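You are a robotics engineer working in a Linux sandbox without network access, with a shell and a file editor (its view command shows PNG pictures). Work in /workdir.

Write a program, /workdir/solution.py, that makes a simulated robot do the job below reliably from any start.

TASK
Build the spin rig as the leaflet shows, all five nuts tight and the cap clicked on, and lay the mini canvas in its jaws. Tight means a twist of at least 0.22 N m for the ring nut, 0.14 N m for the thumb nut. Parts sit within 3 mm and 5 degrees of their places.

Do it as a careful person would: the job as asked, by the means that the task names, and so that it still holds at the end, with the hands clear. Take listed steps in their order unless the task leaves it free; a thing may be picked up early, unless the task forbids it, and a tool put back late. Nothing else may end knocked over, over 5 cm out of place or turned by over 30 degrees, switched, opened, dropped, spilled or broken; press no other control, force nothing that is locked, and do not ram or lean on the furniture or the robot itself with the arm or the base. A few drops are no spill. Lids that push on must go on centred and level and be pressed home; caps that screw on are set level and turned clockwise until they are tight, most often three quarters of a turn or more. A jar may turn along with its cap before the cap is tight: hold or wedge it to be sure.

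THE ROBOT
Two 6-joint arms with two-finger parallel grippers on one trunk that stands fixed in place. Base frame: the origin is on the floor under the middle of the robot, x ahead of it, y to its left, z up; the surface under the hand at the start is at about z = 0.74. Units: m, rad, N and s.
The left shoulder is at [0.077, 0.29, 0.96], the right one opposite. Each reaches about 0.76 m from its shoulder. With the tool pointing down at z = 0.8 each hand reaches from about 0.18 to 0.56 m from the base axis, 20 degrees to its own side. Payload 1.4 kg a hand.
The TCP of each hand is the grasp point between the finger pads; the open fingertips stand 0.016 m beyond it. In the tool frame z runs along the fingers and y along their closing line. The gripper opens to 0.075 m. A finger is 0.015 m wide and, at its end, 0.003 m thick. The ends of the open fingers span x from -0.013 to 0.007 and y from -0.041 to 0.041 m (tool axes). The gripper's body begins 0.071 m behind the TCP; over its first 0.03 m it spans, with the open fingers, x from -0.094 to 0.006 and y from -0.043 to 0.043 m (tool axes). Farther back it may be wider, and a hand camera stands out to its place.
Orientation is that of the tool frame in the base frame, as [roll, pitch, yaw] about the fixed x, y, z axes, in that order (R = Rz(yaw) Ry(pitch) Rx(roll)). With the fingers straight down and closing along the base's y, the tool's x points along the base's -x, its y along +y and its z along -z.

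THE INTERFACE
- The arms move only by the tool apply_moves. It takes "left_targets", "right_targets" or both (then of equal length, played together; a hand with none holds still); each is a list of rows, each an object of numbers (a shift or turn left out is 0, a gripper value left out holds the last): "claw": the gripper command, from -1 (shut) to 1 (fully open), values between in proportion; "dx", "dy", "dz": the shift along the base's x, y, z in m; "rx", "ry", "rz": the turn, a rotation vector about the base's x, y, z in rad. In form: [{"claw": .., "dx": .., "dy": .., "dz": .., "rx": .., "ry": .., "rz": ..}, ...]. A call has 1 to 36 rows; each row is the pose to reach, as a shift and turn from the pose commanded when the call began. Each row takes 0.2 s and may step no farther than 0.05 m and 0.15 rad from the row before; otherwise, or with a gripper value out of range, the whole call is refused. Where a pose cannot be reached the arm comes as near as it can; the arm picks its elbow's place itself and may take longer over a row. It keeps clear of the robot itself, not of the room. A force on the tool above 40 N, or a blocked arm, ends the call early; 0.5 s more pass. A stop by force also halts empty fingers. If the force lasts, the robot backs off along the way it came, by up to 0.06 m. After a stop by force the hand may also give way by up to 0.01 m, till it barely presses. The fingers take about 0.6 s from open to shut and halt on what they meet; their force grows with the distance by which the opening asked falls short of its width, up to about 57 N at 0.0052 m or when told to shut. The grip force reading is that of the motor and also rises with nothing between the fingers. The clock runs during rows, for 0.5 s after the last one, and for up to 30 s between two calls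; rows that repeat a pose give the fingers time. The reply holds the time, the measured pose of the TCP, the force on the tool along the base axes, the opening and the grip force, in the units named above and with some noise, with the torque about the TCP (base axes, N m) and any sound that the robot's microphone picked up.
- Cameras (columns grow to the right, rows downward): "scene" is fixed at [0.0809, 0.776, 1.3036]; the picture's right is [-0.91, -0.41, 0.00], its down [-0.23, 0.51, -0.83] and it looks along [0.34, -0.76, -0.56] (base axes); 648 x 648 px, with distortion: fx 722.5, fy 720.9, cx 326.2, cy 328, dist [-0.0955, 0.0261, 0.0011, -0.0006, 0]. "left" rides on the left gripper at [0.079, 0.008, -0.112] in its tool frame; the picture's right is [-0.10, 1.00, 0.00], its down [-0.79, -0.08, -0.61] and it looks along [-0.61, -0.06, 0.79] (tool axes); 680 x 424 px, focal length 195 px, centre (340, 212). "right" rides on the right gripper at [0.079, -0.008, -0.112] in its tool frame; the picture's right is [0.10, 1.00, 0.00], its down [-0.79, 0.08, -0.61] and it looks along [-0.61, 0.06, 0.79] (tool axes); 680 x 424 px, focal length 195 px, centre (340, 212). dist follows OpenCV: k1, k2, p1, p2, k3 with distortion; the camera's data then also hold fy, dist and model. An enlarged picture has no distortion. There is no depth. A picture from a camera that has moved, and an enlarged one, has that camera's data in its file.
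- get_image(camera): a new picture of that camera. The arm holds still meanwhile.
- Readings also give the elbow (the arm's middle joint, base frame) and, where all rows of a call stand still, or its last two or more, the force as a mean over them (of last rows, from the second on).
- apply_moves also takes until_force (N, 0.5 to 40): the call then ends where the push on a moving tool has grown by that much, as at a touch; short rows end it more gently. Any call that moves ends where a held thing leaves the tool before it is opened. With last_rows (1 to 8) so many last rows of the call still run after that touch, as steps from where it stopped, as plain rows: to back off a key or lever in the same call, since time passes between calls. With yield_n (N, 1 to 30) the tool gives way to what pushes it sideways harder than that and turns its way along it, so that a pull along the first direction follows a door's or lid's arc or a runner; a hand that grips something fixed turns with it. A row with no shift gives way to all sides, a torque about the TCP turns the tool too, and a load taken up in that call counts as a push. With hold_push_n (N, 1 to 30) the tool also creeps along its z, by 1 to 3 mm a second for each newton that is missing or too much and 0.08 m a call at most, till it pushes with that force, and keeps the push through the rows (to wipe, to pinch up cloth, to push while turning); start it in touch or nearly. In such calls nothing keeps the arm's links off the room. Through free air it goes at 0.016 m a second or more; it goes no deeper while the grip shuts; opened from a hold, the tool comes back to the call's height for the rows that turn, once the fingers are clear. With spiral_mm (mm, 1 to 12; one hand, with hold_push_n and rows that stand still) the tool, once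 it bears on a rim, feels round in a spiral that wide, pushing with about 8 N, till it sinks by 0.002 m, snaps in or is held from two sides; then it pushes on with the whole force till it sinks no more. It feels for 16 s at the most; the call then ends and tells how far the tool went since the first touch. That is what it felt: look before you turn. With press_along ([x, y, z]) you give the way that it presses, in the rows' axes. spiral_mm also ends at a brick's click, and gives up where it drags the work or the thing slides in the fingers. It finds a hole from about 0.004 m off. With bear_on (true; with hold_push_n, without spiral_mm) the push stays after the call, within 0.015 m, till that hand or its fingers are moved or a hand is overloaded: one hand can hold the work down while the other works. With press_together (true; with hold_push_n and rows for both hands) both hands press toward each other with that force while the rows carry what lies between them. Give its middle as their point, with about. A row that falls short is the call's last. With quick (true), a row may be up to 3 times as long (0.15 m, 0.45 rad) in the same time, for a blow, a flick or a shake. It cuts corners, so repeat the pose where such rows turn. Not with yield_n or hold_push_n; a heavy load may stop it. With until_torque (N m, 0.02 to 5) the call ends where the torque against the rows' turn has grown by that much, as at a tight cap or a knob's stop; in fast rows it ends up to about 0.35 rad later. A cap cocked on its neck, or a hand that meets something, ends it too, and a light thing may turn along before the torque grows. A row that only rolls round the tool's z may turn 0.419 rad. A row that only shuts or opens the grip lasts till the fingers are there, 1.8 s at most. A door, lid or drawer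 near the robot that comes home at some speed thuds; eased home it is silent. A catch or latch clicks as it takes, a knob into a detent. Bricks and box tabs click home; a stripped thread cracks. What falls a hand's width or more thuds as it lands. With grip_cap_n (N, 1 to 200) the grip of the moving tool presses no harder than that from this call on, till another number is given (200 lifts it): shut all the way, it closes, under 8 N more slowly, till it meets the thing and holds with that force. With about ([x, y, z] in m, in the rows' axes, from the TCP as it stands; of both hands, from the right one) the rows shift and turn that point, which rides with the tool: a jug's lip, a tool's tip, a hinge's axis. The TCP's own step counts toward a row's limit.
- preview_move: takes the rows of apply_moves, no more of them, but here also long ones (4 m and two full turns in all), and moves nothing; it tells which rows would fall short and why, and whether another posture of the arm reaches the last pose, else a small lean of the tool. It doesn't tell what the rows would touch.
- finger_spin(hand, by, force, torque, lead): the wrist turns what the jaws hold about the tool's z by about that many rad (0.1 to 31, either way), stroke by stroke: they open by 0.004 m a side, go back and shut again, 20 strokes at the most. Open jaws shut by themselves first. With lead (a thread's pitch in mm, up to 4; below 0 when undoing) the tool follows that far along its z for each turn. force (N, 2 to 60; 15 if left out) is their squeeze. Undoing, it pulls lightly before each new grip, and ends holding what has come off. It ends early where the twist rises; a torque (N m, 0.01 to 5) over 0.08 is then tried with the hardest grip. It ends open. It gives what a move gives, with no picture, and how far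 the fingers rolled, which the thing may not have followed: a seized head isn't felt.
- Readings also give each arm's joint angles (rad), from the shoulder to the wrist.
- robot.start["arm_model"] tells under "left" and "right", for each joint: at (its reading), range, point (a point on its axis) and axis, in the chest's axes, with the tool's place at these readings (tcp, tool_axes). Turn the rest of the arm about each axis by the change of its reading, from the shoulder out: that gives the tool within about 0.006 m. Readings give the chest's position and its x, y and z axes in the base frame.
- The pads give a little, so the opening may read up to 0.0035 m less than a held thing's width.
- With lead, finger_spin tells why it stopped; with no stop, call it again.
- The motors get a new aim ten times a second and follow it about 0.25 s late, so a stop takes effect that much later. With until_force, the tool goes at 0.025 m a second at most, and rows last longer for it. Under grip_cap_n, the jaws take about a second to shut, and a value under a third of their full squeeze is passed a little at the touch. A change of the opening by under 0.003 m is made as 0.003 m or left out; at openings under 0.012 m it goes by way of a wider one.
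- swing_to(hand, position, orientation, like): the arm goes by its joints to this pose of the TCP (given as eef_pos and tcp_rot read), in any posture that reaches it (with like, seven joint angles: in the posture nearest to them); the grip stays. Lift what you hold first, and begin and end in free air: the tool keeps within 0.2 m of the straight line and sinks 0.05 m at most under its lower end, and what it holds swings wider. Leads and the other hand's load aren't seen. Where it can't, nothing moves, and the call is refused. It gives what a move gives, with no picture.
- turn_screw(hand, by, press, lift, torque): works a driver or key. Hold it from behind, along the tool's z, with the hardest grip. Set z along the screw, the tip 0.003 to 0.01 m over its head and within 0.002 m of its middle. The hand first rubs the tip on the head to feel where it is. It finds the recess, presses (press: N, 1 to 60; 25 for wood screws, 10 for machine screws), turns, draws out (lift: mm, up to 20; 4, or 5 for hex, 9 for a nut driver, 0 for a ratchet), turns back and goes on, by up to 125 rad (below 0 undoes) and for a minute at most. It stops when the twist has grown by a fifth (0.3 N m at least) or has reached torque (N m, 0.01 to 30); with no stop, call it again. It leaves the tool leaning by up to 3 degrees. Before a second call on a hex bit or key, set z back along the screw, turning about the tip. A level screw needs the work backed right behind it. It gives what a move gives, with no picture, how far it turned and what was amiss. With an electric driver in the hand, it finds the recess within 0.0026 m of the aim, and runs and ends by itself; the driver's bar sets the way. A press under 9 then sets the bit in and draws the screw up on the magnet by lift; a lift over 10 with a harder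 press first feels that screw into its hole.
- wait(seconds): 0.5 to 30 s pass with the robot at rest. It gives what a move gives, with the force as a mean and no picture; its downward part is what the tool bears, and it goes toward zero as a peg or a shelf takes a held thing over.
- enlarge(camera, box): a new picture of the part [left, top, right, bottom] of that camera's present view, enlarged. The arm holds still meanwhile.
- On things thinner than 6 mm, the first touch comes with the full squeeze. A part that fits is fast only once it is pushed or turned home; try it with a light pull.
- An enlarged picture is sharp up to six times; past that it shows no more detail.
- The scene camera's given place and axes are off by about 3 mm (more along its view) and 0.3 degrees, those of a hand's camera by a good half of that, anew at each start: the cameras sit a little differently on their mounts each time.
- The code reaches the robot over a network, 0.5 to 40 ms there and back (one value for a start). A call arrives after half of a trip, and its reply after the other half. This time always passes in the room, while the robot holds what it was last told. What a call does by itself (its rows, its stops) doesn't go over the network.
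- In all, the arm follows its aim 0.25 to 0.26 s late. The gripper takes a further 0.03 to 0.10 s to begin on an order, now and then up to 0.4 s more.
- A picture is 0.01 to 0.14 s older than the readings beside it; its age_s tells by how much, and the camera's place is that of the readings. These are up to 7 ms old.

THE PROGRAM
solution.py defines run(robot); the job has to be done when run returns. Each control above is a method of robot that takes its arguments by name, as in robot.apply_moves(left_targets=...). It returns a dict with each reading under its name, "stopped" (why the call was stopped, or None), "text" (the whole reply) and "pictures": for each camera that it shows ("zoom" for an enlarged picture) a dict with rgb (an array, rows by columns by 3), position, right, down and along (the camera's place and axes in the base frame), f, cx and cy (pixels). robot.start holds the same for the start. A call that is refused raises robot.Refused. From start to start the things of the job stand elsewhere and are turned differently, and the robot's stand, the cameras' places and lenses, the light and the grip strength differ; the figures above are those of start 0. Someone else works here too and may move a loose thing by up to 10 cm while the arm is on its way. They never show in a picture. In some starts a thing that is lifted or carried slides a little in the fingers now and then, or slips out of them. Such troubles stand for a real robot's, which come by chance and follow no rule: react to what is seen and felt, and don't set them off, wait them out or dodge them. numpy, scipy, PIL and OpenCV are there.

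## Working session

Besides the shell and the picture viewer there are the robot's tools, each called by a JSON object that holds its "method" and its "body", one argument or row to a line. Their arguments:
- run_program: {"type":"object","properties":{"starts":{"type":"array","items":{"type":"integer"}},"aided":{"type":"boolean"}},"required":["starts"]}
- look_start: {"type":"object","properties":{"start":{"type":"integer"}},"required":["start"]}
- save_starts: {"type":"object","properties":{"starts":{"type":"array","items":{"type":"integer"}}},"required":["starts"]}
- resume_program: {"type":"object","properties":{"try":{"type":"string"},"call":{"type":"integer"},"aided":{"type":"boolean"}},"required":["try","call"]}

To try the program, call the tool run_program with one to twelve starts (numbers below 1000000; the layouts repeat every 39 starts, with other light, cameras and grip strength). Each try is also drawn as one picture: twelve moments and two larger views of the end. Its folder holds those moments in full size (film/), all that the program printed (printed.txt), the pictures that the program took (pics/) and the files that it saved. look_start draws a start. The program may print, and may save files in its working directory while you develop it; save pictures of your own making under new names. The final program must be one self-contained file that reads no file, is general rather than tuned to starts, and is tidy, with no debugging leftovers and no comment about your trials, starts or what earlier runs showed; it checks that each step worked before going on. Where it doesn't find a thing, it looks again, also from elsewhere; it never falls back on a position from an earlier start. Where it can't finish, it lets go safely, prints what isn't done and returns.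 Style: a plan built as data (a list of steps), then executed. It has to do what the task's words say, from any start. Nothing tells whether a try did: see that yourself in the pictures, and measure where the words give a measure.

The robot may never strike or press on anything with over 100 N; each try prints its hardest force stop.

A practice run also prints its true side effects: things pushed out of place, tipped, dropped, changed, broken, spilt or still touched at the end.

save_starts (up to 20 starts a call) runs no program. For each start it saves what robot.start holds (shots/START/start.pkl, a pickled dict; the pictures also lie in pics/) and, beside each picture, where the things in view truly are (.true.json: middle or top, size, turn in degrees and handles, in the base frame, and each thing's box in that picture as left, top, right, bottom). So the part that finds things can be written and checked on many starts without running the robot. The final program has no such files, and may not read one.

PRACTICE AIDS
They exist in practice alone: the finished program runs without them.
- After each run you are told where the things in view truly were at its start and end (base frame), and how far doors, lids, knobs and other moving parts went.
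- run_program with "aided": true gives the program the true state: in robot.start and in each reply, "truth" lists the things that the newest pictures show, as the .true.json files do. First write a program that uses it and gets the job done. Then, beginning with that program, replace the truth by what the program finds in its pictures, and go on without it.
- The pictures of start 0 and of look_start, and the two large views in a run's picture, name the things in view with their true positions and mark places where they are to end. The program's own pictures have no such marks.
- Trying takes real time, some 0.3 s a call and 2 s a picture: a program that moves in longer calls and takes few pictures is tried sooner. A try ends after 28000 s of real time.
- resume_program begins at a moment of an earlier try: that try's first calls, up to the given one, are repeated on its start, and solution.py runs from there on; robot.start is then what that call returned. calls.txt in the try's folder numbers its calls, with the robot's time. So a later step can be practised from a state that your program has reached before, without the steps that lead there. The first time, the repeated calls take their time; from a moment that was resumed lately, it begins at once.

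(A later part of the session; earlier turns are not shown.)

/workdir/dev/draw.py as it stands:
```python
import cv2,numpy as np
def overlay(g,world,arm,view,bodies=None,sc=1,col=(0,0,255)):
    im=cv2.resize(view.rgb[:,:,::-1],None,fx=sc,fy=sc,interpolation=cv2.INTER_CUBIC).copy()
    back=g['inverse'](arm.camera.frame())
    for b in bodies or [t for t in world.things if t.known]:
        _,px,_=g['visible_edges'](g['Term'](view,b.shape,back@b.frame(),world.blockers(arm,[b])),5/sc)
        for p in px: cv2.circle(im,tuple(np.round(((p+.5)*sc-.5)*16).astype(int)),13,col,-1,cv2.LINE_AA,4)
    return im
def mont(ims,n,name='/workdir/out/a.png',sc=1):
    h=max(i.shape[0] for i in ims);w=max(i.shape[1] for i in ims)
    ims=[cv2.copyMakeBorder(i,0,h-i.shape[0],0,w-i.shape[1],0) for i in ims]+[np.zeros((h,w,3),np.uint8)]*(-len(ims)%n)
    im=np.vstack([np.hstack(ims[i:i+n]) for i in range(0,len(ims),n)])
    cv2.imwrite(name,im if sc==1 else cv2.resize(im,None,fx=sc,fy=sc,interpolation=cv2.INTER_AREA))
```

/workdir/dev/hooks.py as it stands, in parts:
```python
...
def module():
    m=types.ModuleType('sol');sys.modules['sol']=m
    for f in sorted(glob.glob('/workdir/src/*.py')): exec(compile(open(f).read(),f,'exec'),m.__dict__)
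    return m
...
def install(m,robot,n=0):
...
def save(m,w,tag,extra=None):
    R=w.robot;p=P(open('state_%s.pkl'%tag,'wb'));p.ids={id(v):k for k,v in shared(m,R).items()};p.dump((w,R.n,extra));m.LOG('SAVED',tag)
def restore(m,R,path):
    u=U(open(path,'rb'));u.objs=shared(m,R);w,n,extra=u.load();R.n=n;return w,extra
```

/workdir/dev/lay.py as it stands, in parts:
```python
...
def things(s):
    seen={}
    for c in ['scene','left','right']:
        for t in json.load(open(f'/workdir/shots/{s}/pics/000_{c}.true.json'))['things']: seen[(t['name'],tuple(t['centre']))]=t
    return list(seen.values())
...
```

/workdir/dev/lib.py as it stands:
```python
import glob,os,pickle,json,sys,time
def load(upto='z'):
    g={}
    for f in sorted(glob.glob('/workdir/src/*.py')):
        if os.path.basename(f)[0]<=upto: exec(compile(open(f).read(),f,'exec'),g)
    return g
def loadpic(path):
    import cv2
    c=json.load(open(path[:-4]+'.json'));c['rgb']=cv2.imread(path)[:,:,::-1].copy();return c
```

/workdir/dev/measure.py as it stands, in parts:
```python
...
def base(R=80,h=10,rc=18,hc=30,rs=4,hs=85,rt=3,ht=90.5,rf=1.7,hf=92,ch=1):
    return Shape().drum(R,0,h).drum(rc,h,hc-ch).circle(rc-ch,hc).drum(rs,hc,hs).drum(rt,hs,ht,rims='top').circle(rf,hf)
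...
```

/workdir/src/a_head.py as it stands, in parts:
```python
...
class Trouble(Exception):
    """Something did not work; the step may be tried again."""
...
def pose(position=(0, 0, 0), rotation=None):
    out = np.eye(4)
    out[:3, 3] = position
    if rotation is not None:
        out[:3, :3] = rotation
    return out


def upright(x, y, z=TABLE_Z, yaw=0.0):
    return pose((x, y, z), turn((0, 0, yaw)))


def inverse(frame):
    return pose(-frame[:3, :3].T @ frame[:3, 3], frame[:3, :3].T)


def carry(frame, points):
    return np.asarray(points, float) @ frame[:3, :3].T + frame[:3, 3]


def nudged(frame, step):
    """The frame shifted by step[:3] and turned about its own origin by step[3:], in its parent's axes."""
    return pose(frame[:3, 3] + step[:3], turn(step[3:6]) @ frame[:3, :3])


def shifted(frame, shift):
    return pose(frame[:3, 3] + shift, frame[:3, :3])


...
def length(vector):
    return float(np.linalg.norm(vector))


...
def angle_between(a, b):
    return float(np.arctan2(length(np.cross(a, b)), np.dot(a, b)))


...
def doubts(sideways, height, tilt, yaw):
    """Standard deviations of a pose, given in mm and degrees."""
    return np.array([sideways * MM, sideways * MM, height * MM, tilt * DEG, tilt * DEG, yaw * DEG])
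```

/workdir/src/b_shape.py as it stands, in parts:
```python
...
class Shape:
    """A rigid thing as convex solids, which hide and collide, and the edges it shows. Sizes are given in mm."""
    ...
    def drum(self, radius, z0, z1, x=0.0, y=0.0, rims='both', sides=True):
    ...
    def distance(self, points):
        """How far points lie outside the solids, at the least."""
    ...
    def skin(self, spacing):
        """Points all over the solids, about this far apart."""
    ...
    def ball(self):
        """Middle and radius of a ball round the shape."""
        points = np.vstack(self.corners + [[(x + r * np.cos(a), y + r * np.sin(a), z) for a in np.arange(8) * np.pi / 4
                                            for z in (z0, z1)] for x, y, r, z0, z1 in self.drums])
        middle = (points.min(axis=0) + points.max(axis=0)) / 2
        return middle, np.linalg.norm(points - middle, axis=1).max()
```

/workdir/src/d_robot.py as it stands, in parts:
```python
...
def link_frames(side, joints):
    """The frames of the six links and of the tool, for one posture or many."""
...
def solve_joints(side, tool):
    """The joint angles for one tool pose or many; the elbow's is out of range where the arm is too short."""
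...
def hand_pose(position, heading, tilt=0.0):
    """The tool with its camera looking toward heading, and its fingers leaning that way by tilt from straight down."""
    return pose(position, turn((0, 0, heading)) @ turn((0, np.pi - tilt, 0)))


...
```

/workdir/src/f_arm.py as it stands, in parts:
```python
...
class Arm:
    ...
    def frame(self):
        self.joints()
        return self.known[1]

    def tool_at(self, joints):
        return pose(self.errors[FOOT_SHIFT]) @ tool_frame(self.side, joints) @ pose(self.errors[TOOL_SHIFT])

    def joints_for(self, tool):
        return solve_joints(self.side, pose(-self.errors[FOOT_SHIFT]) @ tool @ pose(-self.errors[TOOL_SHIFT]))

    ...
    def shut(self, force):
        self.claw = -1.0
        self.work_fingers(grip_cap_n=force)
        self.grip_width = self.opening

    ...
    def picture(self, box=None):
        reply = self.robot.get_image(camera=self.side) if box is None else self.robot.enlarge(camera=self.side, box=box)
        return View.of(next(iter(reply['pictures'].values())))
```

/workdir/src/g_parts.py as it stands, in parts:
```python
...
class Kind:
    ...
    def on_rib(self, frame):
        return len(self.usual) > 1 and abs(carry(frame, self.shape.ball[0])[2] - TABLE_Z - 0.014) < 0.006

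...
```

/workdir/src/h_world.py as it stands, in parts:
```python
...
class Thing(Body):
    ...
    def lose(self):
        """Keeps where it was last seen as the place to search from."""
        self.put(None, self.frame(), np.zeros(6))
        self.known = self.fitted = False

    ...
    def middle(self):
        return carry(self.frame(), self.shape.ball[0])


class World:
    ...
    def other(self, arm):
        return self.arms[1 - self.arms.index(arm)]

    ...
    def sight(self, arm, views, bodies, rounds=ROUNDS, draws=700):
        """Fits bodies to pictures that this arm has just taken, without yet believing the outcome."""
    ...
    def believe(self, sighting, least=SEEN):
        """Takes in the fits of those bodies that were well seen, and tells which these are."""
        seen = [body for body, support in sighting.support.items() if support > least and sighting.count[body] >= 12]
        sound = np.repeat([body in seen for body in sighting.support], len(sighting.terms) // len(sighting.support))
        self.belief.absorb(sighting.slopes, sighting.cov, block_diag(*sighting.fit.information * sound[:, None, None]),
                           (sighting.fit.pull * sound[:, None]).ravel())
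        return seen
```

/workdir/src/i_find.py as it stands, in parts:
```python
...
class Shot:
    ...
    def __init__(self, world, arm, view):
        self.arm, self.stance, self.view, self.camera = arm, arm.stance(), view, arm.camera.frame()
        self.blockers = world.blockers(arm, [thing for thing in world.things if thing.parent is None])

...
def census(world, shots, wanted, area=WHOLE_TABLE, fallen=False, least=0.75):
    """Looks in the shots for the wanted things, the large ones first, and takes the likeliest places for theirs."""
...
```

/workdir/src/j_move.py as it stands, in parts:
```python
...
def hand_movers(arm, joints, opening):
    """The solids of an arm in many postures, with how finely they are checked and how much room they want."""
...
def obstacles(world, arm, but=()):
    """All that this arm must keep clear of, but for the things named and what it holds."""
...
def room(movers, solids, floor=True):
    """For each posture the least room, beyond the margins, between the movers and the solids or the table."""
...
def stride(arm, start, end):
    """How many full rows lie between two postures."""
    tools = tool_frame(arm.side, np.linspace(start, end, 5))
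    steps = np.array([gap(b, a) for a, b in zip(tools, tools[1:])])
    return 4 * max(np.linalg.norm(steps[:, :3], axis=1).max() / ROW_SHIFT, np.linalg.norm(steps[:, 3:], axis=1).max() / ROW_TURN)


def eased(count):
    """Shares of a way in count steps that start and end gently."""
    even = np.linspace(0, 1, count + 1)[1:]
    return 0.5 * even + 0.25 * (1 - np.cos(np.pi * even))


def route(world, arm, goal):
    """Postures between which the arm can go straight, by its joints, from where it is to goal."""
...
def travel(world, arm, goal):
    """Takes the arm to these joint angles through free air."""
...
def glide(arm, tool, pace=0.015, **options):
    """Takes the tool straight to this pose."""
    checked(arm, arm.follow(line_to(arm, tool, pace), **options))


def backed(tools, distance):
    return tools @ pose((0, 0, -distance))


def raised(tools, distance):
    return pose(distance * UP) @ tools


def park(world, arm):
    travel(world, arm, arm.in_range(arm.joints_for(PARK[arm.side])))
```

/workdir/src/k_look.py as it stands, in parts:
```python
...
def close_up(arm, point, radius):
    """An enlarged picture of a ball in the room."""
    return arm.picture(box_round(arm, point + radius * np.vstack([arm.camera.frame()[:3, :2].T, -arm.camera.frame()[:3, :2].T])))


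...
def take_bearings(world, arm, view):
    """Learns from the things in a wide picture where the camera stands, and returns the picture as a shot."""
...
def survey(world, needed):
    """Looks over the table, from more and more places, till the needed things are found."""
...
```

```bash
cd /workdir; cat > dev/chk.py <<'E'
import sys,re,glob; sys.path.insert(0,'/workdir/dev')
from lay import things,np
for d in sorted(glob.glob('/workdir/runs/%s_start*'%sys.argv[1])):
    s=int(d.split('start')[1]);TT=things(s);o=[]
    for l in open(d+'/log.txt'):
        if 'census' in l: print(l.strip())
        r=re.search(r'\] (.*) True \[(.*)\]',l)
        if r:
            p=np.array(r[2].split(),float);u=min(TT,key=lambda u:np.linalg.norm(p[:2]/1000-u['centre'][:2]));e=p-np.array(u['centre'])*1000
            o.append(r[1][-4:]+('(%.0f,%.0f)'%tuple(e[:2]) if np.linalg.norm(e[:2])<25 else '@%.0f,%.0f'%tuple(p[:2])))
    print(s,*o)
E
python dev/chk.py 016
```

```text
[33 67s c22] census {'least': 0.85} ['cap', 'leaflet stand', 'washer board', 'riser']
[33 67s c30] census {} ['washer board', 'riser']
0 nvas(5,-0) base(4,0)  bar(5,1)  bar(6,1) hub(3,-1) jaw(4,-1) jaw(2,-2) jaw(3,-0) jaw(5,-2) eeve(4,-2)  nut(3,-2) sher(2,-2) cage(2,-1) sher(3,-1) sher(3,1) bush(3,-1)  nut@342,342  nut@285,370  nut@177,12  nut@484,393 cap@505,-270 tand@640,-72 oard(2,-22) iser(5,-0)
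[33 64s c24] census {'least': 0.85} ['upper bar', 'jaw', 'jaw', 'jaw', 'jaw', 'splash sleeve', 'ring nut', 'ball cage', 'bearing washer', 'bearing washer', 'bush', 'thumb nut', 'thumb nut', 'thumb nut', 'cap', 'leaflet stand', 'washer board', 'riser']
[33 64s c42] census {} ['thumb nut', 'washer board', 'riser']
[51 133s c45] census {} ['thumb nut']
[51 133s c49] census {'fallen': True, 'least': 0.75} ['thumb nut']
[69 200s c52] census {} ['thumb nut']
[69 200s c58] census {'fallen': True, 'least': 0.65} []
11 nvas(6,-5) base(4,-5)  bar(5,-4)  bar(5,-3) hub(3,-7) jaw(3,-7) jaw(3,-7) jaw(3,-8) jaw(2,-7) eeve(1,-8)  nut(3,-9) sher(2,-5) cage(0,-5) sher(1,-5) sher(3,-6) bush(2,-7)  nut@332,414  nut@465,499  nut@310,460  nut(-8,16) cap@299,57 tand@767,75 oard(9,16) iser(5,-5)
[33 68s c28] census {'least': 0.85} ['hub', 'jaw', 'jaw', 'jaw', 'ring nut', 'bearing washer', 'bush', 'thumb nut', 'thumb nut', 'cap', 'washer board', 'riser']
[33 68s c42] census {} ['washer board', 'riser']
6 nvas(-10,8) base(-6,6)  bar(-8,5)  bar(-9,6) hub(-4,3) jaw(-4,5) jaw(-7,7) jaw(-1,6) jaw(-3,6) eeve(-4,5)  nut(-2,5) sher(-2,2) cage(-4,2) sher(-3,2) sher(-4,3) bush(-6,6)  nut@274,293  nut@374,473  nut@183,255  nut@534,327 cap@400,-209 tand@667,59 oard@257,-137 iser(-10,8)
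```

```bash
cd /workdir; python - <<'E'
import sys; sys.path.insert(0,'dev')
import pickle,hooks,cv2,numpy as np
from draw import mont
m=hooks.module()
class R: pass
w,sh=hooks.restore(m,R(),'runs/016_start11/state_c5.pkl')
L=[s for s in sh if s[0]=='left'][6:]
ims=[L[i][3][:260,:,::-1] for i in (0,1,4,5)]+[cv2.resize(cv2.imread('shots/11/pics/000_scene.png'),(420,420))]
mont(ims[:4],2);print([t.middle()*1000 for t in w.all(m.THUMB_NUT)], w.one(m.CANVAS).frame()[:3,3]*1000)
E
```

```text
[array([331.6, 413.6, 746. ]), array([465.3, 498.8, 746. ]), array([309.5, 460.2, 746. ]), array([0., 0., 6.])] [578.7 427.8 787. ]
```

View /workdir/out/a.png

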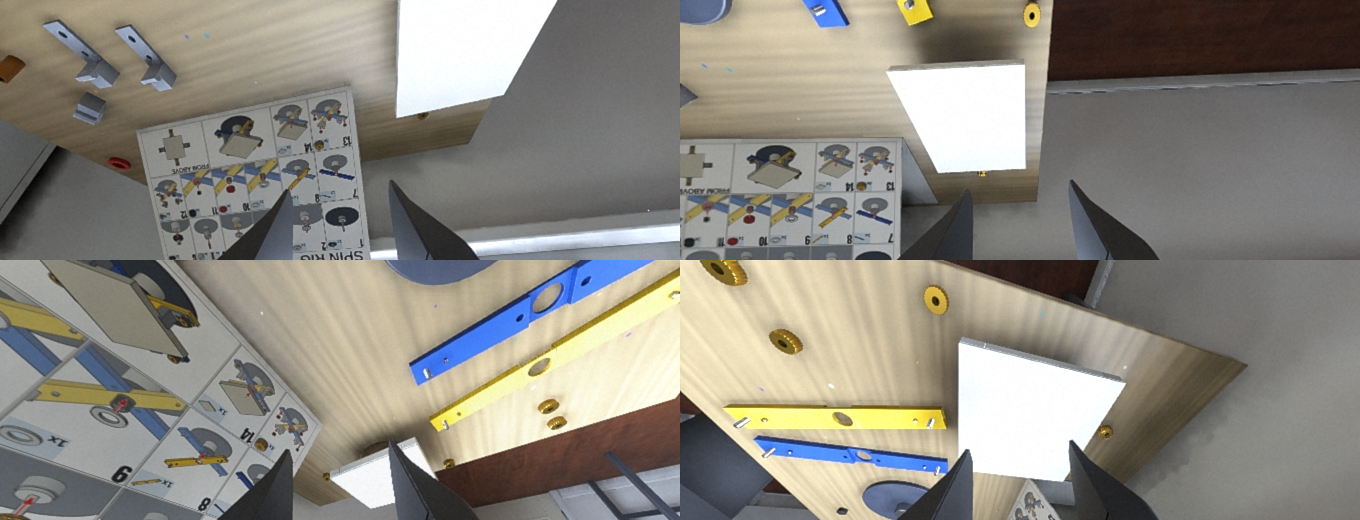

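```bash
cd /workdir; export OMP_NUM_THREADS=1 OPENBLAS_NUM_THREADS=1
sed -i 's/self.blockers = world.blockers(arm, \[thing for thing in world.things if thing.parent is None\])/self.blockers = world.blockers(arm, [world.one(BOARD)])/' src/i_find.py
cat >> src/k_look.py <<'E'


def watch(world, arm, things, spots):
    """Fits things to close-ups of these (point, radius) spots, and tells which of them were seen."""
    return world.believe(world.sight(arm, [close_up(arm, *spot) for spot in spots], things))


def find_again(world, arm, thing):
    """Looks for a thing round the place where it was: in what the arm sees now, else from all over the table."""
    place = thing.middle()[:2]
    thing.lose()
    wanted = [other for other in world.things if not other.known and other.kind in KIT]
    census(world, [take_bearings(world, arm, arm.picture())], wanted, (place - 0.2, place + 0.2), least=0.85)
    if not thing.known:
        survey(world, [thing])
    if not thing.known:
        raise Trouble('the %s was not found' % thing.kind.name)
E
cat > src/l_grasp.py <<'E'
# ---------------------------------------------------------------- choosing grasps

FINGER_GAP = 0.006
STANDOFF = 0.05
PAD_POINT = 0.011
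PITCHES = (0, 10, -10, 20, -20, 30, -30, 38, 45, 51)
Grasp = namedtuple('Grasp', 'tool width force hover cost')
Grasp.__doc__ = 'The pose of the tool on a part, and how far above its seat the part must be let go for the fingers to stay free.'
Choice = namedtuple('Choice', 'cost arm grasp')


def pinches(width, tip, x=0.0, azimuths=(0,), force=40, cost=0.0, pitches=PITCHES):
    """Grasps from above, this many mm wide, with the fingertips reaching down to tip mm over the part's foot."""
    grasps = []
    for azimuth, pitch in itertools.product(azimuths, np.multiply(pitches, DEG)):
        height = tip * MM + 0.005 * np.cos(pitch) + 0.0055 * abs(np.sin(pitch))
        tool = backed(hand_pose((x * MM, 0, height), azimuth * DEG, pitch), PAD_POINT)
        grasps.append(Grasp(tool, width * MM, force, max(1.5 - tip, 0) * MM, cost + 0.6 * abs(pitch)))
    return grasps


def bar_pinches(places):
    return [grasp for x in places for grasp in pinches(30, 2, x, (0, 180), 55, x / 150)]


def washer_pinches(width):
    return pinches(width, -2) + pinches(width, 1, cost=0.3)


GRASPS = {
    BASE: pinches(36, 20, force=55),
    WASHER: washer_pinches(32), CAGE: washer_pinches(32), WIDE_WASHER: washer_pinches(40),
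    BUSH: pinches(14, 20), SLEEVE: pinches(46, 16, force=20), HUB: pinches(21.2, 20),
    LOWER_BAR: bar_pinches((24, 55)), UPPER_BAR: bar_pinches((33, 58)),
    RING_NUT: pinches(36, 2.5), THUMB_NUT: pinches(18.6, 2.5), CAP: pinches(18, 2.5),
    JAW: pinches(22, 11, -21, (0, 180)) + pinches(21.5, 11, -20.75, (90, -90)),
}


def spins(kind):
    """The turns about its axis after which a thing offers the same grasps."""
    step = 15 * DEG if kind is HUB or not kind.period else kind.period
    return np.array([upright(0, 0, 0, yaw) for yaw in np.arange(0, 2 * np.pi - 0.01, step)])


def strain(arm, joints):
    """How awkward postures are; infinite where they cannot be taken."""
    leeway = arm.leeway(joints)
    cost = 0.03 / (np.maximum(leeway, 0) + 0.02) + 0.5 * np.maximum(1.0 - joints[..., 2], 0) + 0.04 * joints[..., 5] ** 2
    return np.where(leeway > 0.03, cost, np.inf)


def rate(arm, stations, opening, solids):
    """The cost of taking the hand to each of many poses; stations holds them and the poses on the way there."""
    joints = arm.joints_for(stations)
    costs, least = strain(arm, joints).max(axis=0), np.full(joints.shape[1], AMPLE)
    for postures in joints:
        open_to = np.isfinite(costs) & (least > 0)
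        if open_to.any():
            least[open_to] = np.minimum(least[open_to], room(hand_movers(arm, postures[open_to], opening), solids))
    return np.where(least > 0, costs + 0.002 / (np.abs(least) + 0.002), np.inf)


def rate_grasps(arm, frames, grasps, solids, lift, hovering=False):
    """For each grasp and each pose of a thing, the cost of holding it there and of lifting it this far."""
    costs = np.full((len(grasps), len(frames)), np.inf)
    for width in {grasp.width for grasp in grasps}:
        rows = [i for i, grasp in enumerate(grasps) if grasp.width == width]
        tools = np.vstack([raised(frames @ grasps[i].tool, hovering * grasps[i].hover) for i in rows])
        stations = np.array([tools, backed(tools, STANDOFF / 2), backed(tools, STANDOFF), raised(tools, lift)])
        costs[rows] = rate(arm, stations, width + 2 * FINGER_GAP, solids).reshape(len(rows), -1)
    return costs


def rate_picks(world, arm, thing):
    """For each grasp of a thing where it lies the least cost, and the grasp turned as it has to be for that."""
    grasps, turns = GRASPS[thing.kind], spins(thing.kind)
    costs = rate_grasps(arm, thing.frame() @ turns, grasps, obstacles(world, arm), STANDOFF)
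    tools = thing.frame() @ turns[None] @ np.array([grasp.tool for grasp in grasps])[:, None]
    costs += 0.12 * np.minimum(np.abs(arm.joints_for(backed(tools, STANDOFF)) - arm.joints()).max(axis=2), 1.5)
    return [Choice(row.min() + grasp.cost, arm, grasp._replace(tool=turns[row.argmin()] @ grasp.tool))
            for grasp, row in zip(grasps, costs)]


def rate_places(world, arm, thing, grasps, goals, lift):
    """For each grasp and each goal of a thing, the cost of setting it down there."""
    costs = rate_grasps(arm, goals, grasps, obstacles(world, arm, [thing]), lift, True)
    loose = obstacles(world, arm, [thing] + [other for other in world.things if other.fitted])
    return costs + np.where(room([Mover(thing.shape, goals, 0.006, 0.0)], loose, False) > 0.004, 0, np.inf)


def choose_grasp(world, thing, goals, lift, arms):
    """The best way to take a thing where it lies and to set it down at one of the goals."""
    choices = []
    for arm in arms:
        picks = [(pick, grasp) for pick, grasp in zip(rate_picks(world, arm, thing), GRASPS[thing.kind]) if pick.cost < np.inf]
        if picks:
            places = rate_places(world, arm, thing, [grasp for _, grasp in picks], goals, lift).min(axis=1)
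            choices += [pick._replace(cost=pick.cost + place) for (pick, _), place in zip(picks, places) if place < np.inf]
    return min(choices, key=lambda choice: choice.cost, default=None)
E
cat > src/m_handle.py <<'E'
# ---------------------------------------------------------------- taking and setting down

def spot_of(thing, margin=0.012):
    return thing.middle(), thing.shape.ball[1] + margin


def neighbours(world, arm, thing):
    """What a thing rests on or rides with, and may be fitted together with it."""
    if thing.kind.on_rib(thing.frame()) and not thing.fitted and world.one(BOARD).known:
        return [world.one(BOARD)]
    return []


def servo(world, arm, target, observe, point, tolerance, tries=4):
    """Looks and moves till the tool is on the pose that target gives, as judged at a point in the tool's axes."""
    for attempt in range(tries + 1):
        observe()
        miss = carry(target(), point) - carry(arm.frame(), point)
        tilt = length(gap(target(), arm.frame())[3:])
        LOG('  servo', miss * 1000, 'tilt %.1f' % (tilt / DEG))
        if attempt == tries or (length(miss[:2]) < tolerance and abs(miss[2]) < 2 * tolerance and tilt < 1.2 * DEG):
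            return length(miss[:2])
        glide(arm, target(), 0.008)


def inspect(world, arm, thing):
    """Has a close look at a loose thing, and finds it again if it is not where it was."""
    if thing not in watch(world, arm, [thing] + neighbours(world, arm, thing), [spot_of(thing, 0.02)]):
        find_again(world, arm, thing)
        raise Trouble('the %s was not where it had been' % thing.kind.name)


def clear_way(world, arm):
    if not world.other(arm).held:
        park(world, world.other(arm))


def approach(world, thing, choose):
    """Takes a hand to before the thing, for the grasp that is best once the thing has been seen from near."""
    choice = choose(world.arms)
    for _ in range(3):
        if choice is None:
            return None
        arm, before = choice.arm, backed(thing.frame() @ choice.grasp.tool, STANDOFF)
        LOG('approach', thing.kind.name, arm.side, 'cost %.2f' % choice.cost, arm.joints_for(before), choice.grasp[1:])
        clear_way(world, arm)
        travel(world, arm, arm.joints_for(before))
        take_bearings(world, arm, arm.picture())
        inspect(world, arm, thing)
        choice = choose([arm]) or choose(world.arms)
        if choice and choice.arm is arm and length(gap(thing.frame() @ choice.grasp.tool, arm.frame())[3:]) < 0.6:
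            return choice
    return choice


def grip(world, arm, thing, grasp):
    """Brings the open fingers round a thing and shuts them."""
    def target():
        return thing.frame() @ grasp.tool

    def observe():
        inspect(world, arm, thing)
    arm.open_to(grasp.width + 2 * FINGER_GAP)
    travel(world, arm, arm.joints_for(backed(target(), STANDOFF)))
    glide(arm, backed(target(), 0.022))
    servo(world, arm, lambda: backed(target(), 0.022), observe, (0, 0, PAD_POINT), 0.002, 2)
    glide(arm, target(), 0.008)
    if servo(world, arm, target, observe, (0, 0, PAD_POINT), 0.0009, 2) > 0.004:
        raise Trouble('the fingers did not get round the %s' % thing.kind.name)
    arm.shut(grasp.force)
    LOG('  shut %.1f of %.1f' % (arm.opening * 1000, grasp.width * 1000))
    if not -0.0045 < arm.opening - grasp.width < 0.002:
        raise Trouble('the %s is not between the fingers as it should be' % thing.kind.name)


def pick(world, arm, thing, grasp):
    grip(world, arm, thing, grasp)
    nominal = inverse(grasp.tool)
    step = gap(inverse(arm.frame()) @ thing.frame(), nominal) * (1, 0, 1, 0, 1, 0)
    thing.put(arm, arm.frame() @ nudged(nominal, step), np.array([1 * MM, 0.3 * MM, 0.8 * MM, 2 * DEG, 2 * DEG, 1.5 * DEG]))
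    arm.held, arm.grasp = thing, grasp
    glide(arm, raised(arm.frame(), STANDOFF))
    if thing not in watch(world, arm, [thing], [spot_of(thing)]):
        raise Trouble('the %s does not sit well in the fingers' % thing.kind.name)
    LOG('  in hand', gap(thing.local, nominal) * ([1000] * 3 + [57.3] * 3))


def let_go(world, arm, sigma):
    """Opens the fingers and draws the hand back."""
    thing, arm.held = arm.held, None
    thing.put(None, thing.frame(), sigma)
    arm.open_to(arm.grasp.width + 2 * FINGER_GAP)
    glide(arm, backed(arm.frame(), STANDOFF))
E
cat > solution.py <<'E'
import sys; sys.path.insert(0,'/workdir/dev')
import hooks,traceback
m=hooks.module();globals().update({k:v for k,v in m.__dict__.items() if not k.startswith('__')})
def thread(w,kind,seat,entry,tag):
    LOG=m.LOG;base=w.one(BASE);t=next(t for t in w.all(kind) if not t.fitted)
    turns=np.array([upright(0,0,seat*MM,a) for a in np.arange(24)*15*DEG]);lift=(entry-seat+15)*MM
    ch=approach(w,t,lambda arms:choose_grasp(w,t,base.frame()@turns,lift,arms));a=ch.arm
    pick(w,a,t,ch.grasp)
    c=rate_places(w,a,t,[ch.grasp._replace(tool=inverse(t.local))],base.frame()@turns,lift)[0];S=turns[c.argmin()];LOG('place cost',c.min())
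    tool=lambda h:raised(base.frame()@S,h)@inverse(t.local)
    travel(w,a,a.joints_for(tool(lift)))
    take_bearings(w,a,a.picture())
    rig=[x for x in w.things if x.fitted]
    obs=lambda:watch(w,a,[t]+rig,[(carry(base.frame(),(0,0,.06)),.075)])
    obs();h=(entry-seat+2.5)*MM
    glide(a,tool(h),.008)
    servo(w,a,lambda:tool(h),obs,t.local[:3,3],.0004,5)
    hooks.save(m,w,tag,(t,S,h))
    for d in (6,12,24,entry-seat+2.5-ch.grasp.hover*1000):
        glide(a,tool(h-d*MM),.004);e=gap(tool(h-d*MM),a.frame());obs()
        LOG('  down',d,e[:3]*1000,'seen',gap(t.frame(),raised(base.frame()@S,h-d*MM))*([1000]*3+[57.3]*3),a.force)
        if e[2]<-.004: raise Trouble('blocked')
    let_go(w,a,np.zeros(6));t.put(base,base.frame()@S,doubts(.4,1,1,0));t.fitted=True
    watch(w,a,[t]+rig,[(carry(base.frame(),(0,0,.04)),.085)]);LOG('sits',t.local[:3,3]*1000)
def run(robot):
    R=hooks.install(m,robot);w,_=hooks.restore(m,R,'/workdir/runs/016_start0/state_survey.pkl')
    try:
        w.one(BASE).fitted=True
        for i,(k,s,e) in enumerate(((WASHER,30,92),(CAGE,35,92),(WASHER,41,92),(BUSH,46,92),(SLEEVE,10,92),(HUB,46,92))):
            thread(w,k,s,e,'e%d'%i);hooks.save(m,w,'d%d'%i)
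    except Exception: print(traceback.format_exc()[-900:])
E
python - <<'E'
import sys; sys.path.insert(0,'dev')
import hooks,time,numpy as np
m=hooks.module();m.LOG=print
class R: pass
for s in (0,6,11):
  w,_=hooks.restore(m,R(),'runs/016_start%d/state_survey.pkl'%s);base=w.one(m.BASE);base.fitted=True
  for k,seat,entry in ((m.WASHER,30,92),(m.CAGE,35,92),(m.WIDE_WASHER,64,86),(m.BUSH,46,92),(m.SLEEVE,10,92),(m.HUB,46,92),(m.LOWER_BAR,54,86)):
    t=w.one(k);t0=time.time();turns=np.array([m.upright(0,0,seat*m.MM,a) for a in np.arange(24)*15*m.DEG])
    c=m.choose_grasp(w,t,base.frame()@turns,(entry-seat+15)*m.MM,w.arms)
    print(s,k.name,'%.1fs'%(time.time()-t0),c and ('%.2f'%c.cost,c.arm.side,c.arm.joints_for(t.frame()@c.grasp.tool),round(c.grasp.cost,2),round(m.angle_between(t.frame()[:3,2],m.UP)*57.3)))
E
```

```text
0 bearing washer 0.3s ('0.96', 'right', array([-0.1,  0.3,  2.6,  0.4, -0. , -0.1]), np.float64(0.1), 1)
0 ball cage 0.4s ('0.92', 'right', array([ 0.2,  0.3,  2.5,  0.5, -0. ,  0.2]), np.float64(0.1), 1)
0 wide washer 0.2s ('0.76', 'right', array([-0.4,  0.3,  2.5,  0.5,  0. , -0.1]), np.float64(0.1), 1)
0 bush 0.4s ('0.74', 'right', array([0.3, 0.5, 2.1, 0.5, 0. , 0.3]), np.float64(0.0), 0)
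0 splash sleeve 0.4s ('0.78', 'right', array([0.3, 0.8, 1.5, 0.7, 0. , 0. ]), np.float64(0.1), 0)
0 hub 0.3s ('0.67', 'right', array([-0. ,  0.6,  2. ,  0.6, -0. ,  0.1]), np.float64(0.0), 0)
0 lower bar 0.5s ('1.00', 'left', array([-0.4,  0.6,  2.1,  0.5,  0. , -0.3]), np.float64(0.16), 0)
6 bearing washer 1.2s ('1.10', 'right', array([ 0.5,  0.5,  2.2,  0.6, -0.1,  0.5]), np.float64(0.1), 1)
6 ball cage 0.6s ('1.47', 'left', array([-1.1,  1.1,  1. ,  1. ,  0.2, -0. ]), np.float64(0.51), 20)
6 wide washer 1.1s ('0.86', 'right', array([ 0.2,  0.5,  2.2,  0.6, -0.1,  0.5]), np.float64(0.1), 0)
6 bush 0.4s ('0.66', 'left', array([-0.4,  0.8,  1.6,  0.8,  0. , -0.1]), np.float64(0.0), 0)
6 splash sleeve 0.5s ('0.76', 'left', array([-0.8,  0.9,  1.4,  0.8, -0. , -0.2]), np.float64(0.0), 0)
6 hub 0.6s ('0.76', 'left', array([-0.9,  1. ,  1.1,  0.8,  0. ,  0. ]), np.float64(0.1), 0)
6 lower bar 0.4s ('0.99', 'left', array([ 0.2,  0.5,  2.3,  0.6, -0. ,  0. ]), np.float64(0.26), 0)
11 bearing washer 1.2s ('1.06', 'left', array([-1. ,  1.1,  0.9,  1. , -0.1, -0.5]), np.float64(0.1), 0)
11 ball cage 1.4s ('1.06', 'left', array([-1.1,  1. ,  1.2,  0.4, -0.2, -0.3]), np.float64(0.31), 2)
11 wide washer 0.9s ('0.93', 'right', array([ 0. ,  0.3,  2.4,  0. , -0.2, -0.4]), np.float64(0.31), 8)
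11 bush 0.2s ('1.03', 'right', array([ 0.2,  0.9,  1.5,  0.3, -0.5, -0.8]), np.float64(0.4), 0)
11 splash sleeve 0.2s ('1.01', 'right', array([0.1, 0.7, 1.8, 0.2, 0.3, 0.5]), np.float64(0.31), 0)
11 hub 0.4s ('0.78', 'left', array([-0.7,  1. ,  1.1,  0.9, -0. , -0.1]), np.float64(0.1), 0)
11 lower bar 0.5s ('0.96', 'left', array([-0.1,  0.6,  2.1,  0.5,  0. , -0.3]), np.float64(0.16), 0)
```

{"method": "resume_program", "body": {
  "try": "016_start0",
  "call": 33
}}

```text
start 0: the program ran to its end; ended at 71 s after 2 calls; force stops 0; side effects: none; picture: runs/017_start0/film.png
truly, at the start (base frame, m): round rig base middle [0.348, 0.043, 0.786], turned -86.0 degrees; bearing washer middle [0.2, -0.21, 0.754], turned 88.0 degrees; bearing washer middle [0.182, -0.314, 0.754], turned 91.0 degrees; ball cage middle [0.198, -0.262, 0.755], turned 88.0 degrees; splash sleeve middle [0.475, -0.167, 0.757], turned -113.0 degrees; bronze bush middle [0.322, -0.219, 0.759], turned -28.0 degrees; rig hub middle [0.364, -0.298, 0.76], turned -64.0 degrees; lower cross bar middle [0.298, 0.187, 0.753], turned -5.0 degrees; upper cross bar middle [0.357, 0.268, 0.753], turned 5.0 degrees; wide clamp washer middle [0.194, -0.368, 0.754], turned 88.0 degrees; canvas jaw middle [0.354, -0.099, 0.76], turned -158.0 degrees; canvas jaw middle [0.198, -0.091, 0.76], turned -177.0 degrees; canvas jaw middle [0.498, -0.043, 0.76], turned -104.0 degrees; canvas jaw middle [0.327, -0.42, 0.76], turned 8.0 degrees; mini canvas middle [0.57, 0.267, 0.795], turned -110.0 degrees; ring nut middle [0.478, -0.4, 0.746], turned 48.0 degrees
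truly, at the end (base frame, m): round rig base middle [0.348, 0.043, 0.786], turned -86.0 degrees; bearing washer middle [0.2, -0.21, 0.754], turned 88.0 degrees; bearing washer middle [0.182, -0.314, 0.754], turned 91.0 degrees; ball cage middle [0.198, -0.262, 0.755], turned 88.0 degrees; splash sleeve middle [0.475, -0.167, 0.757], turned -113.0 degrees; bronze bush middle [0.322, -0.219, 0.759], turned -28.0 degrees; rig hub middle [0.364, -0.298, 0.76], turned -64.0 degrees; lower cross bar middle [0.298, 0.187, 0.753], turned -5.0 degrees; upper cross bar middle [0.357, 0.268, 0.753], turned 5.0 degrees; wide clamp washer middle [0.194, -0.368, 0.754], turned 88.0 degrees; canvas jaw middle [0.354, -0.099, 0.76], turned -158.0 degrees; canvas jaw middle [0.198, -0.091, 0.76], turned -177.0 degrees; canvas jaw middle [0.498, -0.043, 0.76], turned -104.0 degrees; canvas jaw middle [0.327, -0.42, 0.76], turned 8.0 degrees; mini canvas middle [0.57, 0.267, 0.795], turned -110.0 degrees; ring nut middle [0.478, -0.4, 0.746], turned 48.0 degrees
Traceback (most recent call last):
  File "solution.py", line 30, in run
    thread(w,k,s,e,'e%d'%i);hooks.save(m,w,'d%d'%i)
    ~~~~~~^^^^^^^^^^^^^^^^^
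  File "solution.py", line 7, in thread
    ch=approach(w,t,lambda arms:choose_grasp(w,t,base.frame()@turns,lift,arms));a=ch.arm
  File "/workdir/src/m_handle.py", line 47, in approach
    travel(world, arm, arm.joints_for(before))
    ~~~~~~^^^^^^^^^^^^^^^^^^^^^^^^^^^^^^^^^^^^
  File "/workdir/src/j_move.py", line 109, in travel
    checked(arm, arm.follow(np.vstack(path)))
    ~~~~~~~^^^^^^^^^^^^^^^^^^^^^^^^^^^^^^^^^^
  File "/workdir/src/j_move.py", line 101, in checked
    raise Trouble('the %s arm was stopped on its way' % arm.side)
sol.Trouble: the right arm was stopped on its way
```

```bash
cd /workdir; d=$(ls -d runs/* | tail -1); echo $d; cut -c1-190 $d/log.txt | head -90
```

```text
runs/017_start0
[33 0s c1] approach bearing washer right cost 0.96 [-0.1  0.1  2.5  0.7 -0.  -0.1] (0.032, 40, 0.0035, np.float64(0.10471975511965977))
[35 71s c1]   ! apply_moves {} right hand out of reach, approached as far as the arm can: row 8 (row 8: the arm would meet the robot's body; short by 0.013 m and 0.035 rad) | right joints al
```

```bash
cd /workdir; tail -1 runs/017_start0/log.txt; python - <<'E'
import sys; sys.path.insert(0,'dev')
import hooks,time,numpy as np
m=hooks.module();m.LOG=print;np.set_printoptions(precision=3)
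class R: pass
w,_=hooks.restore(m,R(),'runs/016_start0/state_survey.pkl');base=w.one(m.BASE);base.fitted=True
t=w.one(m.WASHER);turns=np.array([m.upright(0,0,.03,a) for a in np.arange(24)*15*m.DEG])
c=m.choose_grasp(w,t,base.frame()@turns,.077,w.arms);a=c.arm
co=m.route(w,a,a.joints_for(m.backed(t.frame()@c.grasp.tool,.05)));print(np.array(co),a.errors[:6])
path=np.vstack([x + np.outer(m.eased(int(1.5 * m.stride(a, x, y)) + 2), y - x) for x, y in zip(co, co[1:])])
for q in path:
    mv=m.hand_movers(a,q[None],.075);print(q,a.tool_at(q)[:3,3],[round(1000*m.room([x],[(m.PLATFORM,np.eye(4),0)],False)[0]+1000*x.margin) for x in mv])
E
```

```text
[35 71s c1]   ! apply_moves {} right hand out of reach, approached as far as the arm can: row 8 (row 8: the arm would meet the robot's body; short by 0.013 m and 0.035 rad) | right joints allow a turn about the tool's z of: [0.873, -1.047]
[[-0.712  0.073  1.746  1.325  0.003 -0.22 ]
 [-0.087  0.077  2.522  0.71  -0.003 -0.085]] [-0.016  0.007  0.002 -0.004 -0.045 -0.067]
[-0.668  0.073  1.801  1.281  0.002 -0.21 ] [ 0.247 -0.461  0.969] [48, 48, 43, 46, 40, 43, 40, 43]
[-0.606  0.074  1.878  1.22   0.002 -0.197] [ 0.252 -0.445  0.951] [48, 48, 43, 46, 40, 43, 40, 43]
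[-0.53   0.074  1.972  1.145  0.001 -0.18 ] [ 0.255 -0.424  0.928] [48, 48, 43, 46, 40, 43, 40, 43]
[-0.444  0.075  2.079  1.061  0.    -0.162] [ 0.253 -0.401  0.903] [48, 48, 43, 46, 40, 43, 40, 43]
[-0.355  0.075  2.189  0.973 -0.001 -0.143] [ 0.246 -0.377  0.879] [48, 48, 43, 46, 40, 43, 40, 43]
[-0.269  0.076  2.296  0.889 -0.002 -0.124] [ 0.235 -0.355  0.857] [48, 48, 43, 46, 40, 43, 40, 43]
[-0.193  0.076  2.39   0.814 -0.002 -0.108] [ 0.22  -0.337  0.839] [48, 48, 43, 46, 40, 43, 40, 43]
[-0.131  0.077  2.467  0.753 -0.003 -0.095] [ 0.206 -0.324  0.825] [48, 48, 43, 46, 30, 37, 33, 41]
[-0.087  0.077  2.522  0.71  -0.003 -0.085] [ 0.195 -0.316  0.816] [48, 48, 36, 46, 20, 29, 20, 29]
```

View /workdir/runs/017_start0/film.png

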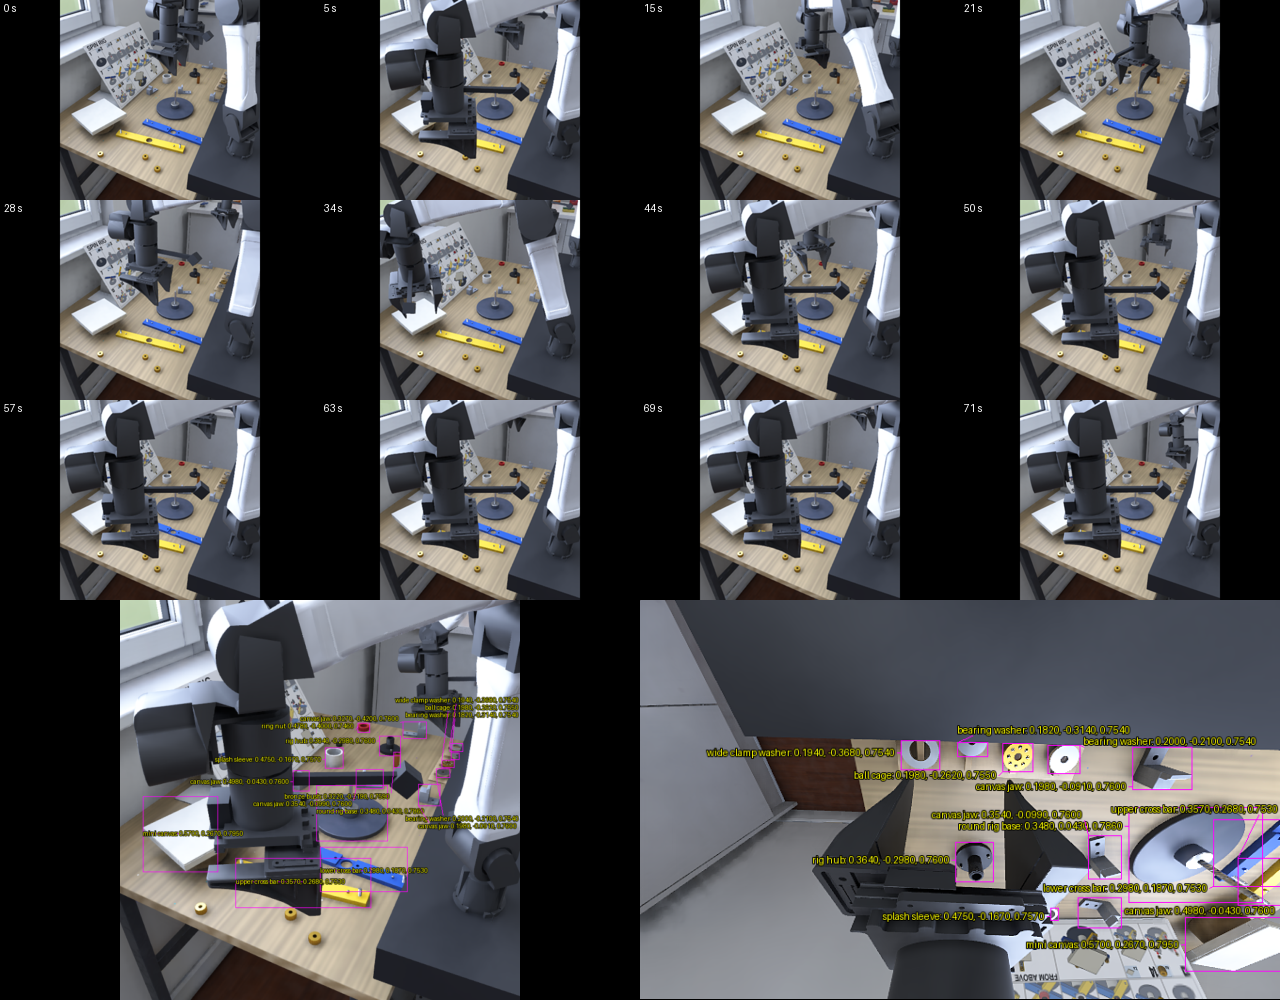

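```bash
cd /workdir; cp solution.py dev/t_thread.py; cat > solution.py <<'E'
import sys; sys.path.insert(0,'/workdir/dev')
import hooks,traceback,re,pickle
m=hooks.module();globals().update({k:v for k,v in m.__dict__.items() if not k.startswith('__')})
def run(robot):
    R=hooks.install(m,robot);w,_=hooks.restore(m,R,'/workdir/runs/016_start0/state_survey.pkl');a=w.arms[1];rng=np.random.default_rng(1);out=[]
    travel(w,a,a.joints_for(hand_pose((.36,-.3,.9),0)))
    while len(out)<260:
        h=rng.uniform(-2,2);t=rng.uniform(-.7,.8);y=rng.uniform(-.55,.05);z=rng.uniform(.75,.9) if rng.random()<.5 else .76
        xs=np.arange(.36,.10,-.008);T=np.array([hand_pose((x,y,z),h,t) for x in xs]);q=solve_joints('right',T);ok=np.minimum(q-JOINT_LOW,JOINT_HIGH-q).min(1)>.02
        n=np.argmin(np.r_[ok,False])
        if n<20: continue
        T=T[:n];rows=[dict(zip(ROW_KEYS,gap(x,a.command).tolist())) for x in T]
        try: txt=robot.preview_move(right_targets=rows)['text']
        except Exception as e: txt='ERR'+str(e)
        out.append((T,txt))
    pickle.dump(out,open('pv.pkl','wb'))
E
```

```text
(no output)
```

{"method": "resume_program", "body": {
  "try": "016_start0",
  "call": 33
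}}

```text
start 0: the program ran to its end; ended at 72 s after 261 calls; force stops 0; side effects: none; picture: runs/018_start0/film.png
truly, at the start (base frame, m): round rig base middle [0.348, 0.043, 0.786], turned -86.0 degrees; bearing washer middle [0.2, -0.21, 0.754], turned 88.0 degrees; bearing washer middle [0.182, -0.314, 0.754], turned 91.0 degrees; ball cage middle [0.198, -0.262, 0.755], turned 88.0 degrees; splash sleeve middle [0.475, -0.167, 0.757], turned -113.0 degrees; bronze bush middle [0.322, -0.219, 0.759], turned -28.0 degrees; rig hub middle [0.364, -0.298, 0.76], turned -64.0 degrees; lower cross bar middle [0.298, 0.187, 0.753], turned -5.0 degrees; upper cross bar middle [0.357, 0.268, 0.753], turned 5.0 degrees; wide clamp washer middle [0.194, -0.368, 0.754], turned 88.0 degrees; canvas jaw middle [0.354, -0.099, 0.76], turned -158.0 degrees; canvas jaw middle [0.198, -0.091, 0.76], turned -177.0 degrees; canvas jaw middle [0.498, -0.043, 0.76], turned -104.0 degrees; canvas jaw middle [0.327, -0.42, 0.76], turned 8.0 degrees; mini canvas middle [0.57, 0.267, 0.795], turned -110.0 degrees; ring nut middle [0.478, -0.4, 0.746], turned 48.0 degrees
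truly, at the end (base frame, m): round rig base middle [0.348, 0.043, 0.786], turned -86.0 degrees; bearing washer middle [0.2, -0.21, 0.754], turned 88.0 degrees; bearing washer middle [0.182, -0.314, 0.754], turned 91.0 degrees; ball cage middle [0.198, -0.262, 0.755], turned 88.0 degrees; splash sleeve middle [0.475, -0.167, 0.757], turned -113.0 degrees; bronze bush middle [0.322, -0.219, 0.759], turned -28.0 degrees; rig hub middle [0.364, -0.298, 0.76], turned -64.0 degrees; lower cross bar middle [0.298, 0.187, 0.753], turned -5.0 degrees; upper cross bar middle [0.357, 0.268, 0.753], turned 5.0 degrees; wide clamp washer middle [0.194, -0.368, 0.754], turned 88.0 degrees; canvas jaw middle [0.354, -0.099, 0.76], turned -158.0 degrees; canvas jaw middle [0.198, -0.091, 0.76], turned -177.0 degrees; canvas jaw middle [0.498, -0.043, 0.76], turned -104.0 degrees; canvas jaw middle [0.327, -0.42, 0.76], turned 8.0 degrees; mini canvas middle [0.57, 0.267, 0.795], turned -110.0 degrees; ring nut middle [0.478, -0.4, 0.746], turned 48.0 degrees
```

```bash
cd /workdir; d=$(ls -d runs/* | tail -1); python -c "
import pickle
o=pickle.load(open('$d/pv.pkl','rb'))
for T,t in o[:4]: print(len(T),t[:420],'\n')"
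```

```text
33 right hand would fall short: row 19, 20, 21, 22, 23, 24, 25, 26, 27, 28, 29, 30, 31, 32, 33 (row 19: the arm would meet the robot's body; short by 0.003 m and 0.0 rad; no clear posture reaches the last pose from here) 

33 right hand would fall short: row 22, 23, 24, 25, 26, 27, 28, 29, 30, 31, 32, 33 (row 22: the arm would meet the robot's body; short by 0.009 m and 0.0 rad; no clear posture reaches the last pose from here) 

33 right hand would fall short: row 30, 31, 32, 33 (row 30: the arm would meet the robot's body; short by 0.007 m and 0.0 rad; no clear posture reaches the last pose from here; it does with the tool turned by [0.262, 0.0, 0.0] rad about the base axes) 

33 right hand would fall short: row 20, 21, 22, 23, 24, 25, 26, 27, 28, 29, 30, 31, 32, 33 (row 20: the arm would meet the robot's body; short by 0.008 m and 0.0 rad; no clear posture reaches the last pose from here) 
```

```bash
cd /workdir; export OMP_NUM_THREADS=1 OPENBLAS_NUM_THREADS=1; cat > dev/pv.py <<'E'
import sys; sys.path.insert(0,'/workdir/dev')
import hooks,pickle,re,numpy as np
m=hooks.module();globals().update({k:v for k,v in m.__dict__.items() if not k.startswith('__')})
o=pickle.load(open('runs/018_start0/pv.pkl','rb'))
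FOOT=Shape().drum(45,855,995,60,-300)
rows=[]
for T,t in o:
    r=re.search(r"\(row (\d+): ([^;]*); short by ([\d.]+)",t)
    if r and 'body' not in r[2]: print(r[2]);continue
    if r and int(r[1])==1: continue
    F=shifted(T[int(r[1])-1],np.array([float(r[3]),0,0])) if r else T[-1]
    q=solve_joints('right',F);L=link_frames('right',q)
    mv={'fing':np.vstack([carry(F@pose((0,s*.0375,0)),FINGERS[s].skin(.004)) for s in(-1,1)]),'root':np.vstack([carry(F@pose((0,s*.0375,0)),FINGER_ROOTS[s].skin(.008)) for s in(-1,1)]),
        'palm':carry(F,PALM.skin(.008)),'cam':carry(F,CAMERA_STALK.skin(.006)),'l3':carry(L[3],ARM_LINKS[3].skin(.01))}
    d={(k,n):sh.distance(carry(inverse(fr),p)).min()*1000 for k,p in mv.items() for n,sh,fr in(('plat',PLATFORM,np.eye(4)),('foot',FOOT,np.eye(4)),('up',ARM_LINKS[1],L[1]))}
    k=min(d,key=d.get);rows.append((bool(r),k,d[k],q,F[:3,3]))
import collections
g=collections.defaultdict(list)
for hit,k,d,q,p in rows: g[(hit,k)].append(d)
for k in sorted(g): print(k,len(g[k]),np.percentile(g[k],[0,10,50,90,100]))
for hit,k,d,q,p in sorted(rows,key=lambda r:-r[2]*r[0])[:8]: print(k,round(d),q,p*1000)
E
python dev/pv.py
```

```text
(False, ('cam', 'plat')) 6 [-15.5 -10.9   8.9  48.4  58.1]
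(False, ('fing', 'plat')) 10 [ 6.3  6.6 31.5 34.5 39.4]
(False, ('root', 'plat')) 7 [-5.3 -4.7 11.  31.6 34.7]
(True, ('cam', 'foot')) 5 [-9.8 -4.5  8.  11.  11.4]
(True, ('cam', 'plat')) 49 [-27.5 -19.4 -10.8  -4.6   3. ]
(True, ('cam', 'up')) 4 [-22.5 -20.9 -11.7   3.3   7.4]
(True, ('fing', 'plat')) 78 [-5.5 -4.  -1.7  0.5 20.2]
(True, ('l3', 'plat')) 1 [-11.1 -11.1 -11.1 -11.1 -11.1]
(True, ('palm', 'plat')) 2 [-14.8 -14.3 -12.1 -10.   -9.5]
(True, ('root', 'foot')) 1 [21.2 21.2 21.2 21.2 21.2]
(True, ('root', 'plat')) 96 [-8.5 -6.7 -5.1 -3.9 -0.3]
(True, ('root', 'up')) 1 [16.5 16.5 16.5 16.5 16.5]
('root', 'foot') 21 [ 0.3 -0.5  2.6  1.1  0.2 -1.2] [ 190.  -334.1  894.1]
('fing', 'plat') 20 [-0.8 -0.6  2.6  1.  -0.2 -1. ] [ 149.  -400.   892.1]
('fing', 'plat') 20 [-0.3 -0.5  2.5  1.1 -0.1 -1.1] [ 175.  -364.6  891.1]
('root', 'up') 17 [ 0.1 -0.5  2.5  1.2  0.2  1.8] [ 197.  -279.7  895.6]
('cam', 'foot') 11 [ 0.3 -0.8  2.9  0.5  0.5  0.6] [ 248.  -306.4  872.1]
('cam', 'foot') 11 [-0.5 -0.7  2.7  0.5  0.4  0.5] [ 217.  -433.   897.6]
('fing', 'plat') 10 [ 0.6 -0.7  2.7  1.   0.5  1.3] [ 194. -269.  881.]
('cam', 'foot') 8 [-0.4 -0.9  2.7  1.  -0.4 -0.9] [ 182.  -309.4  888.6]
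```

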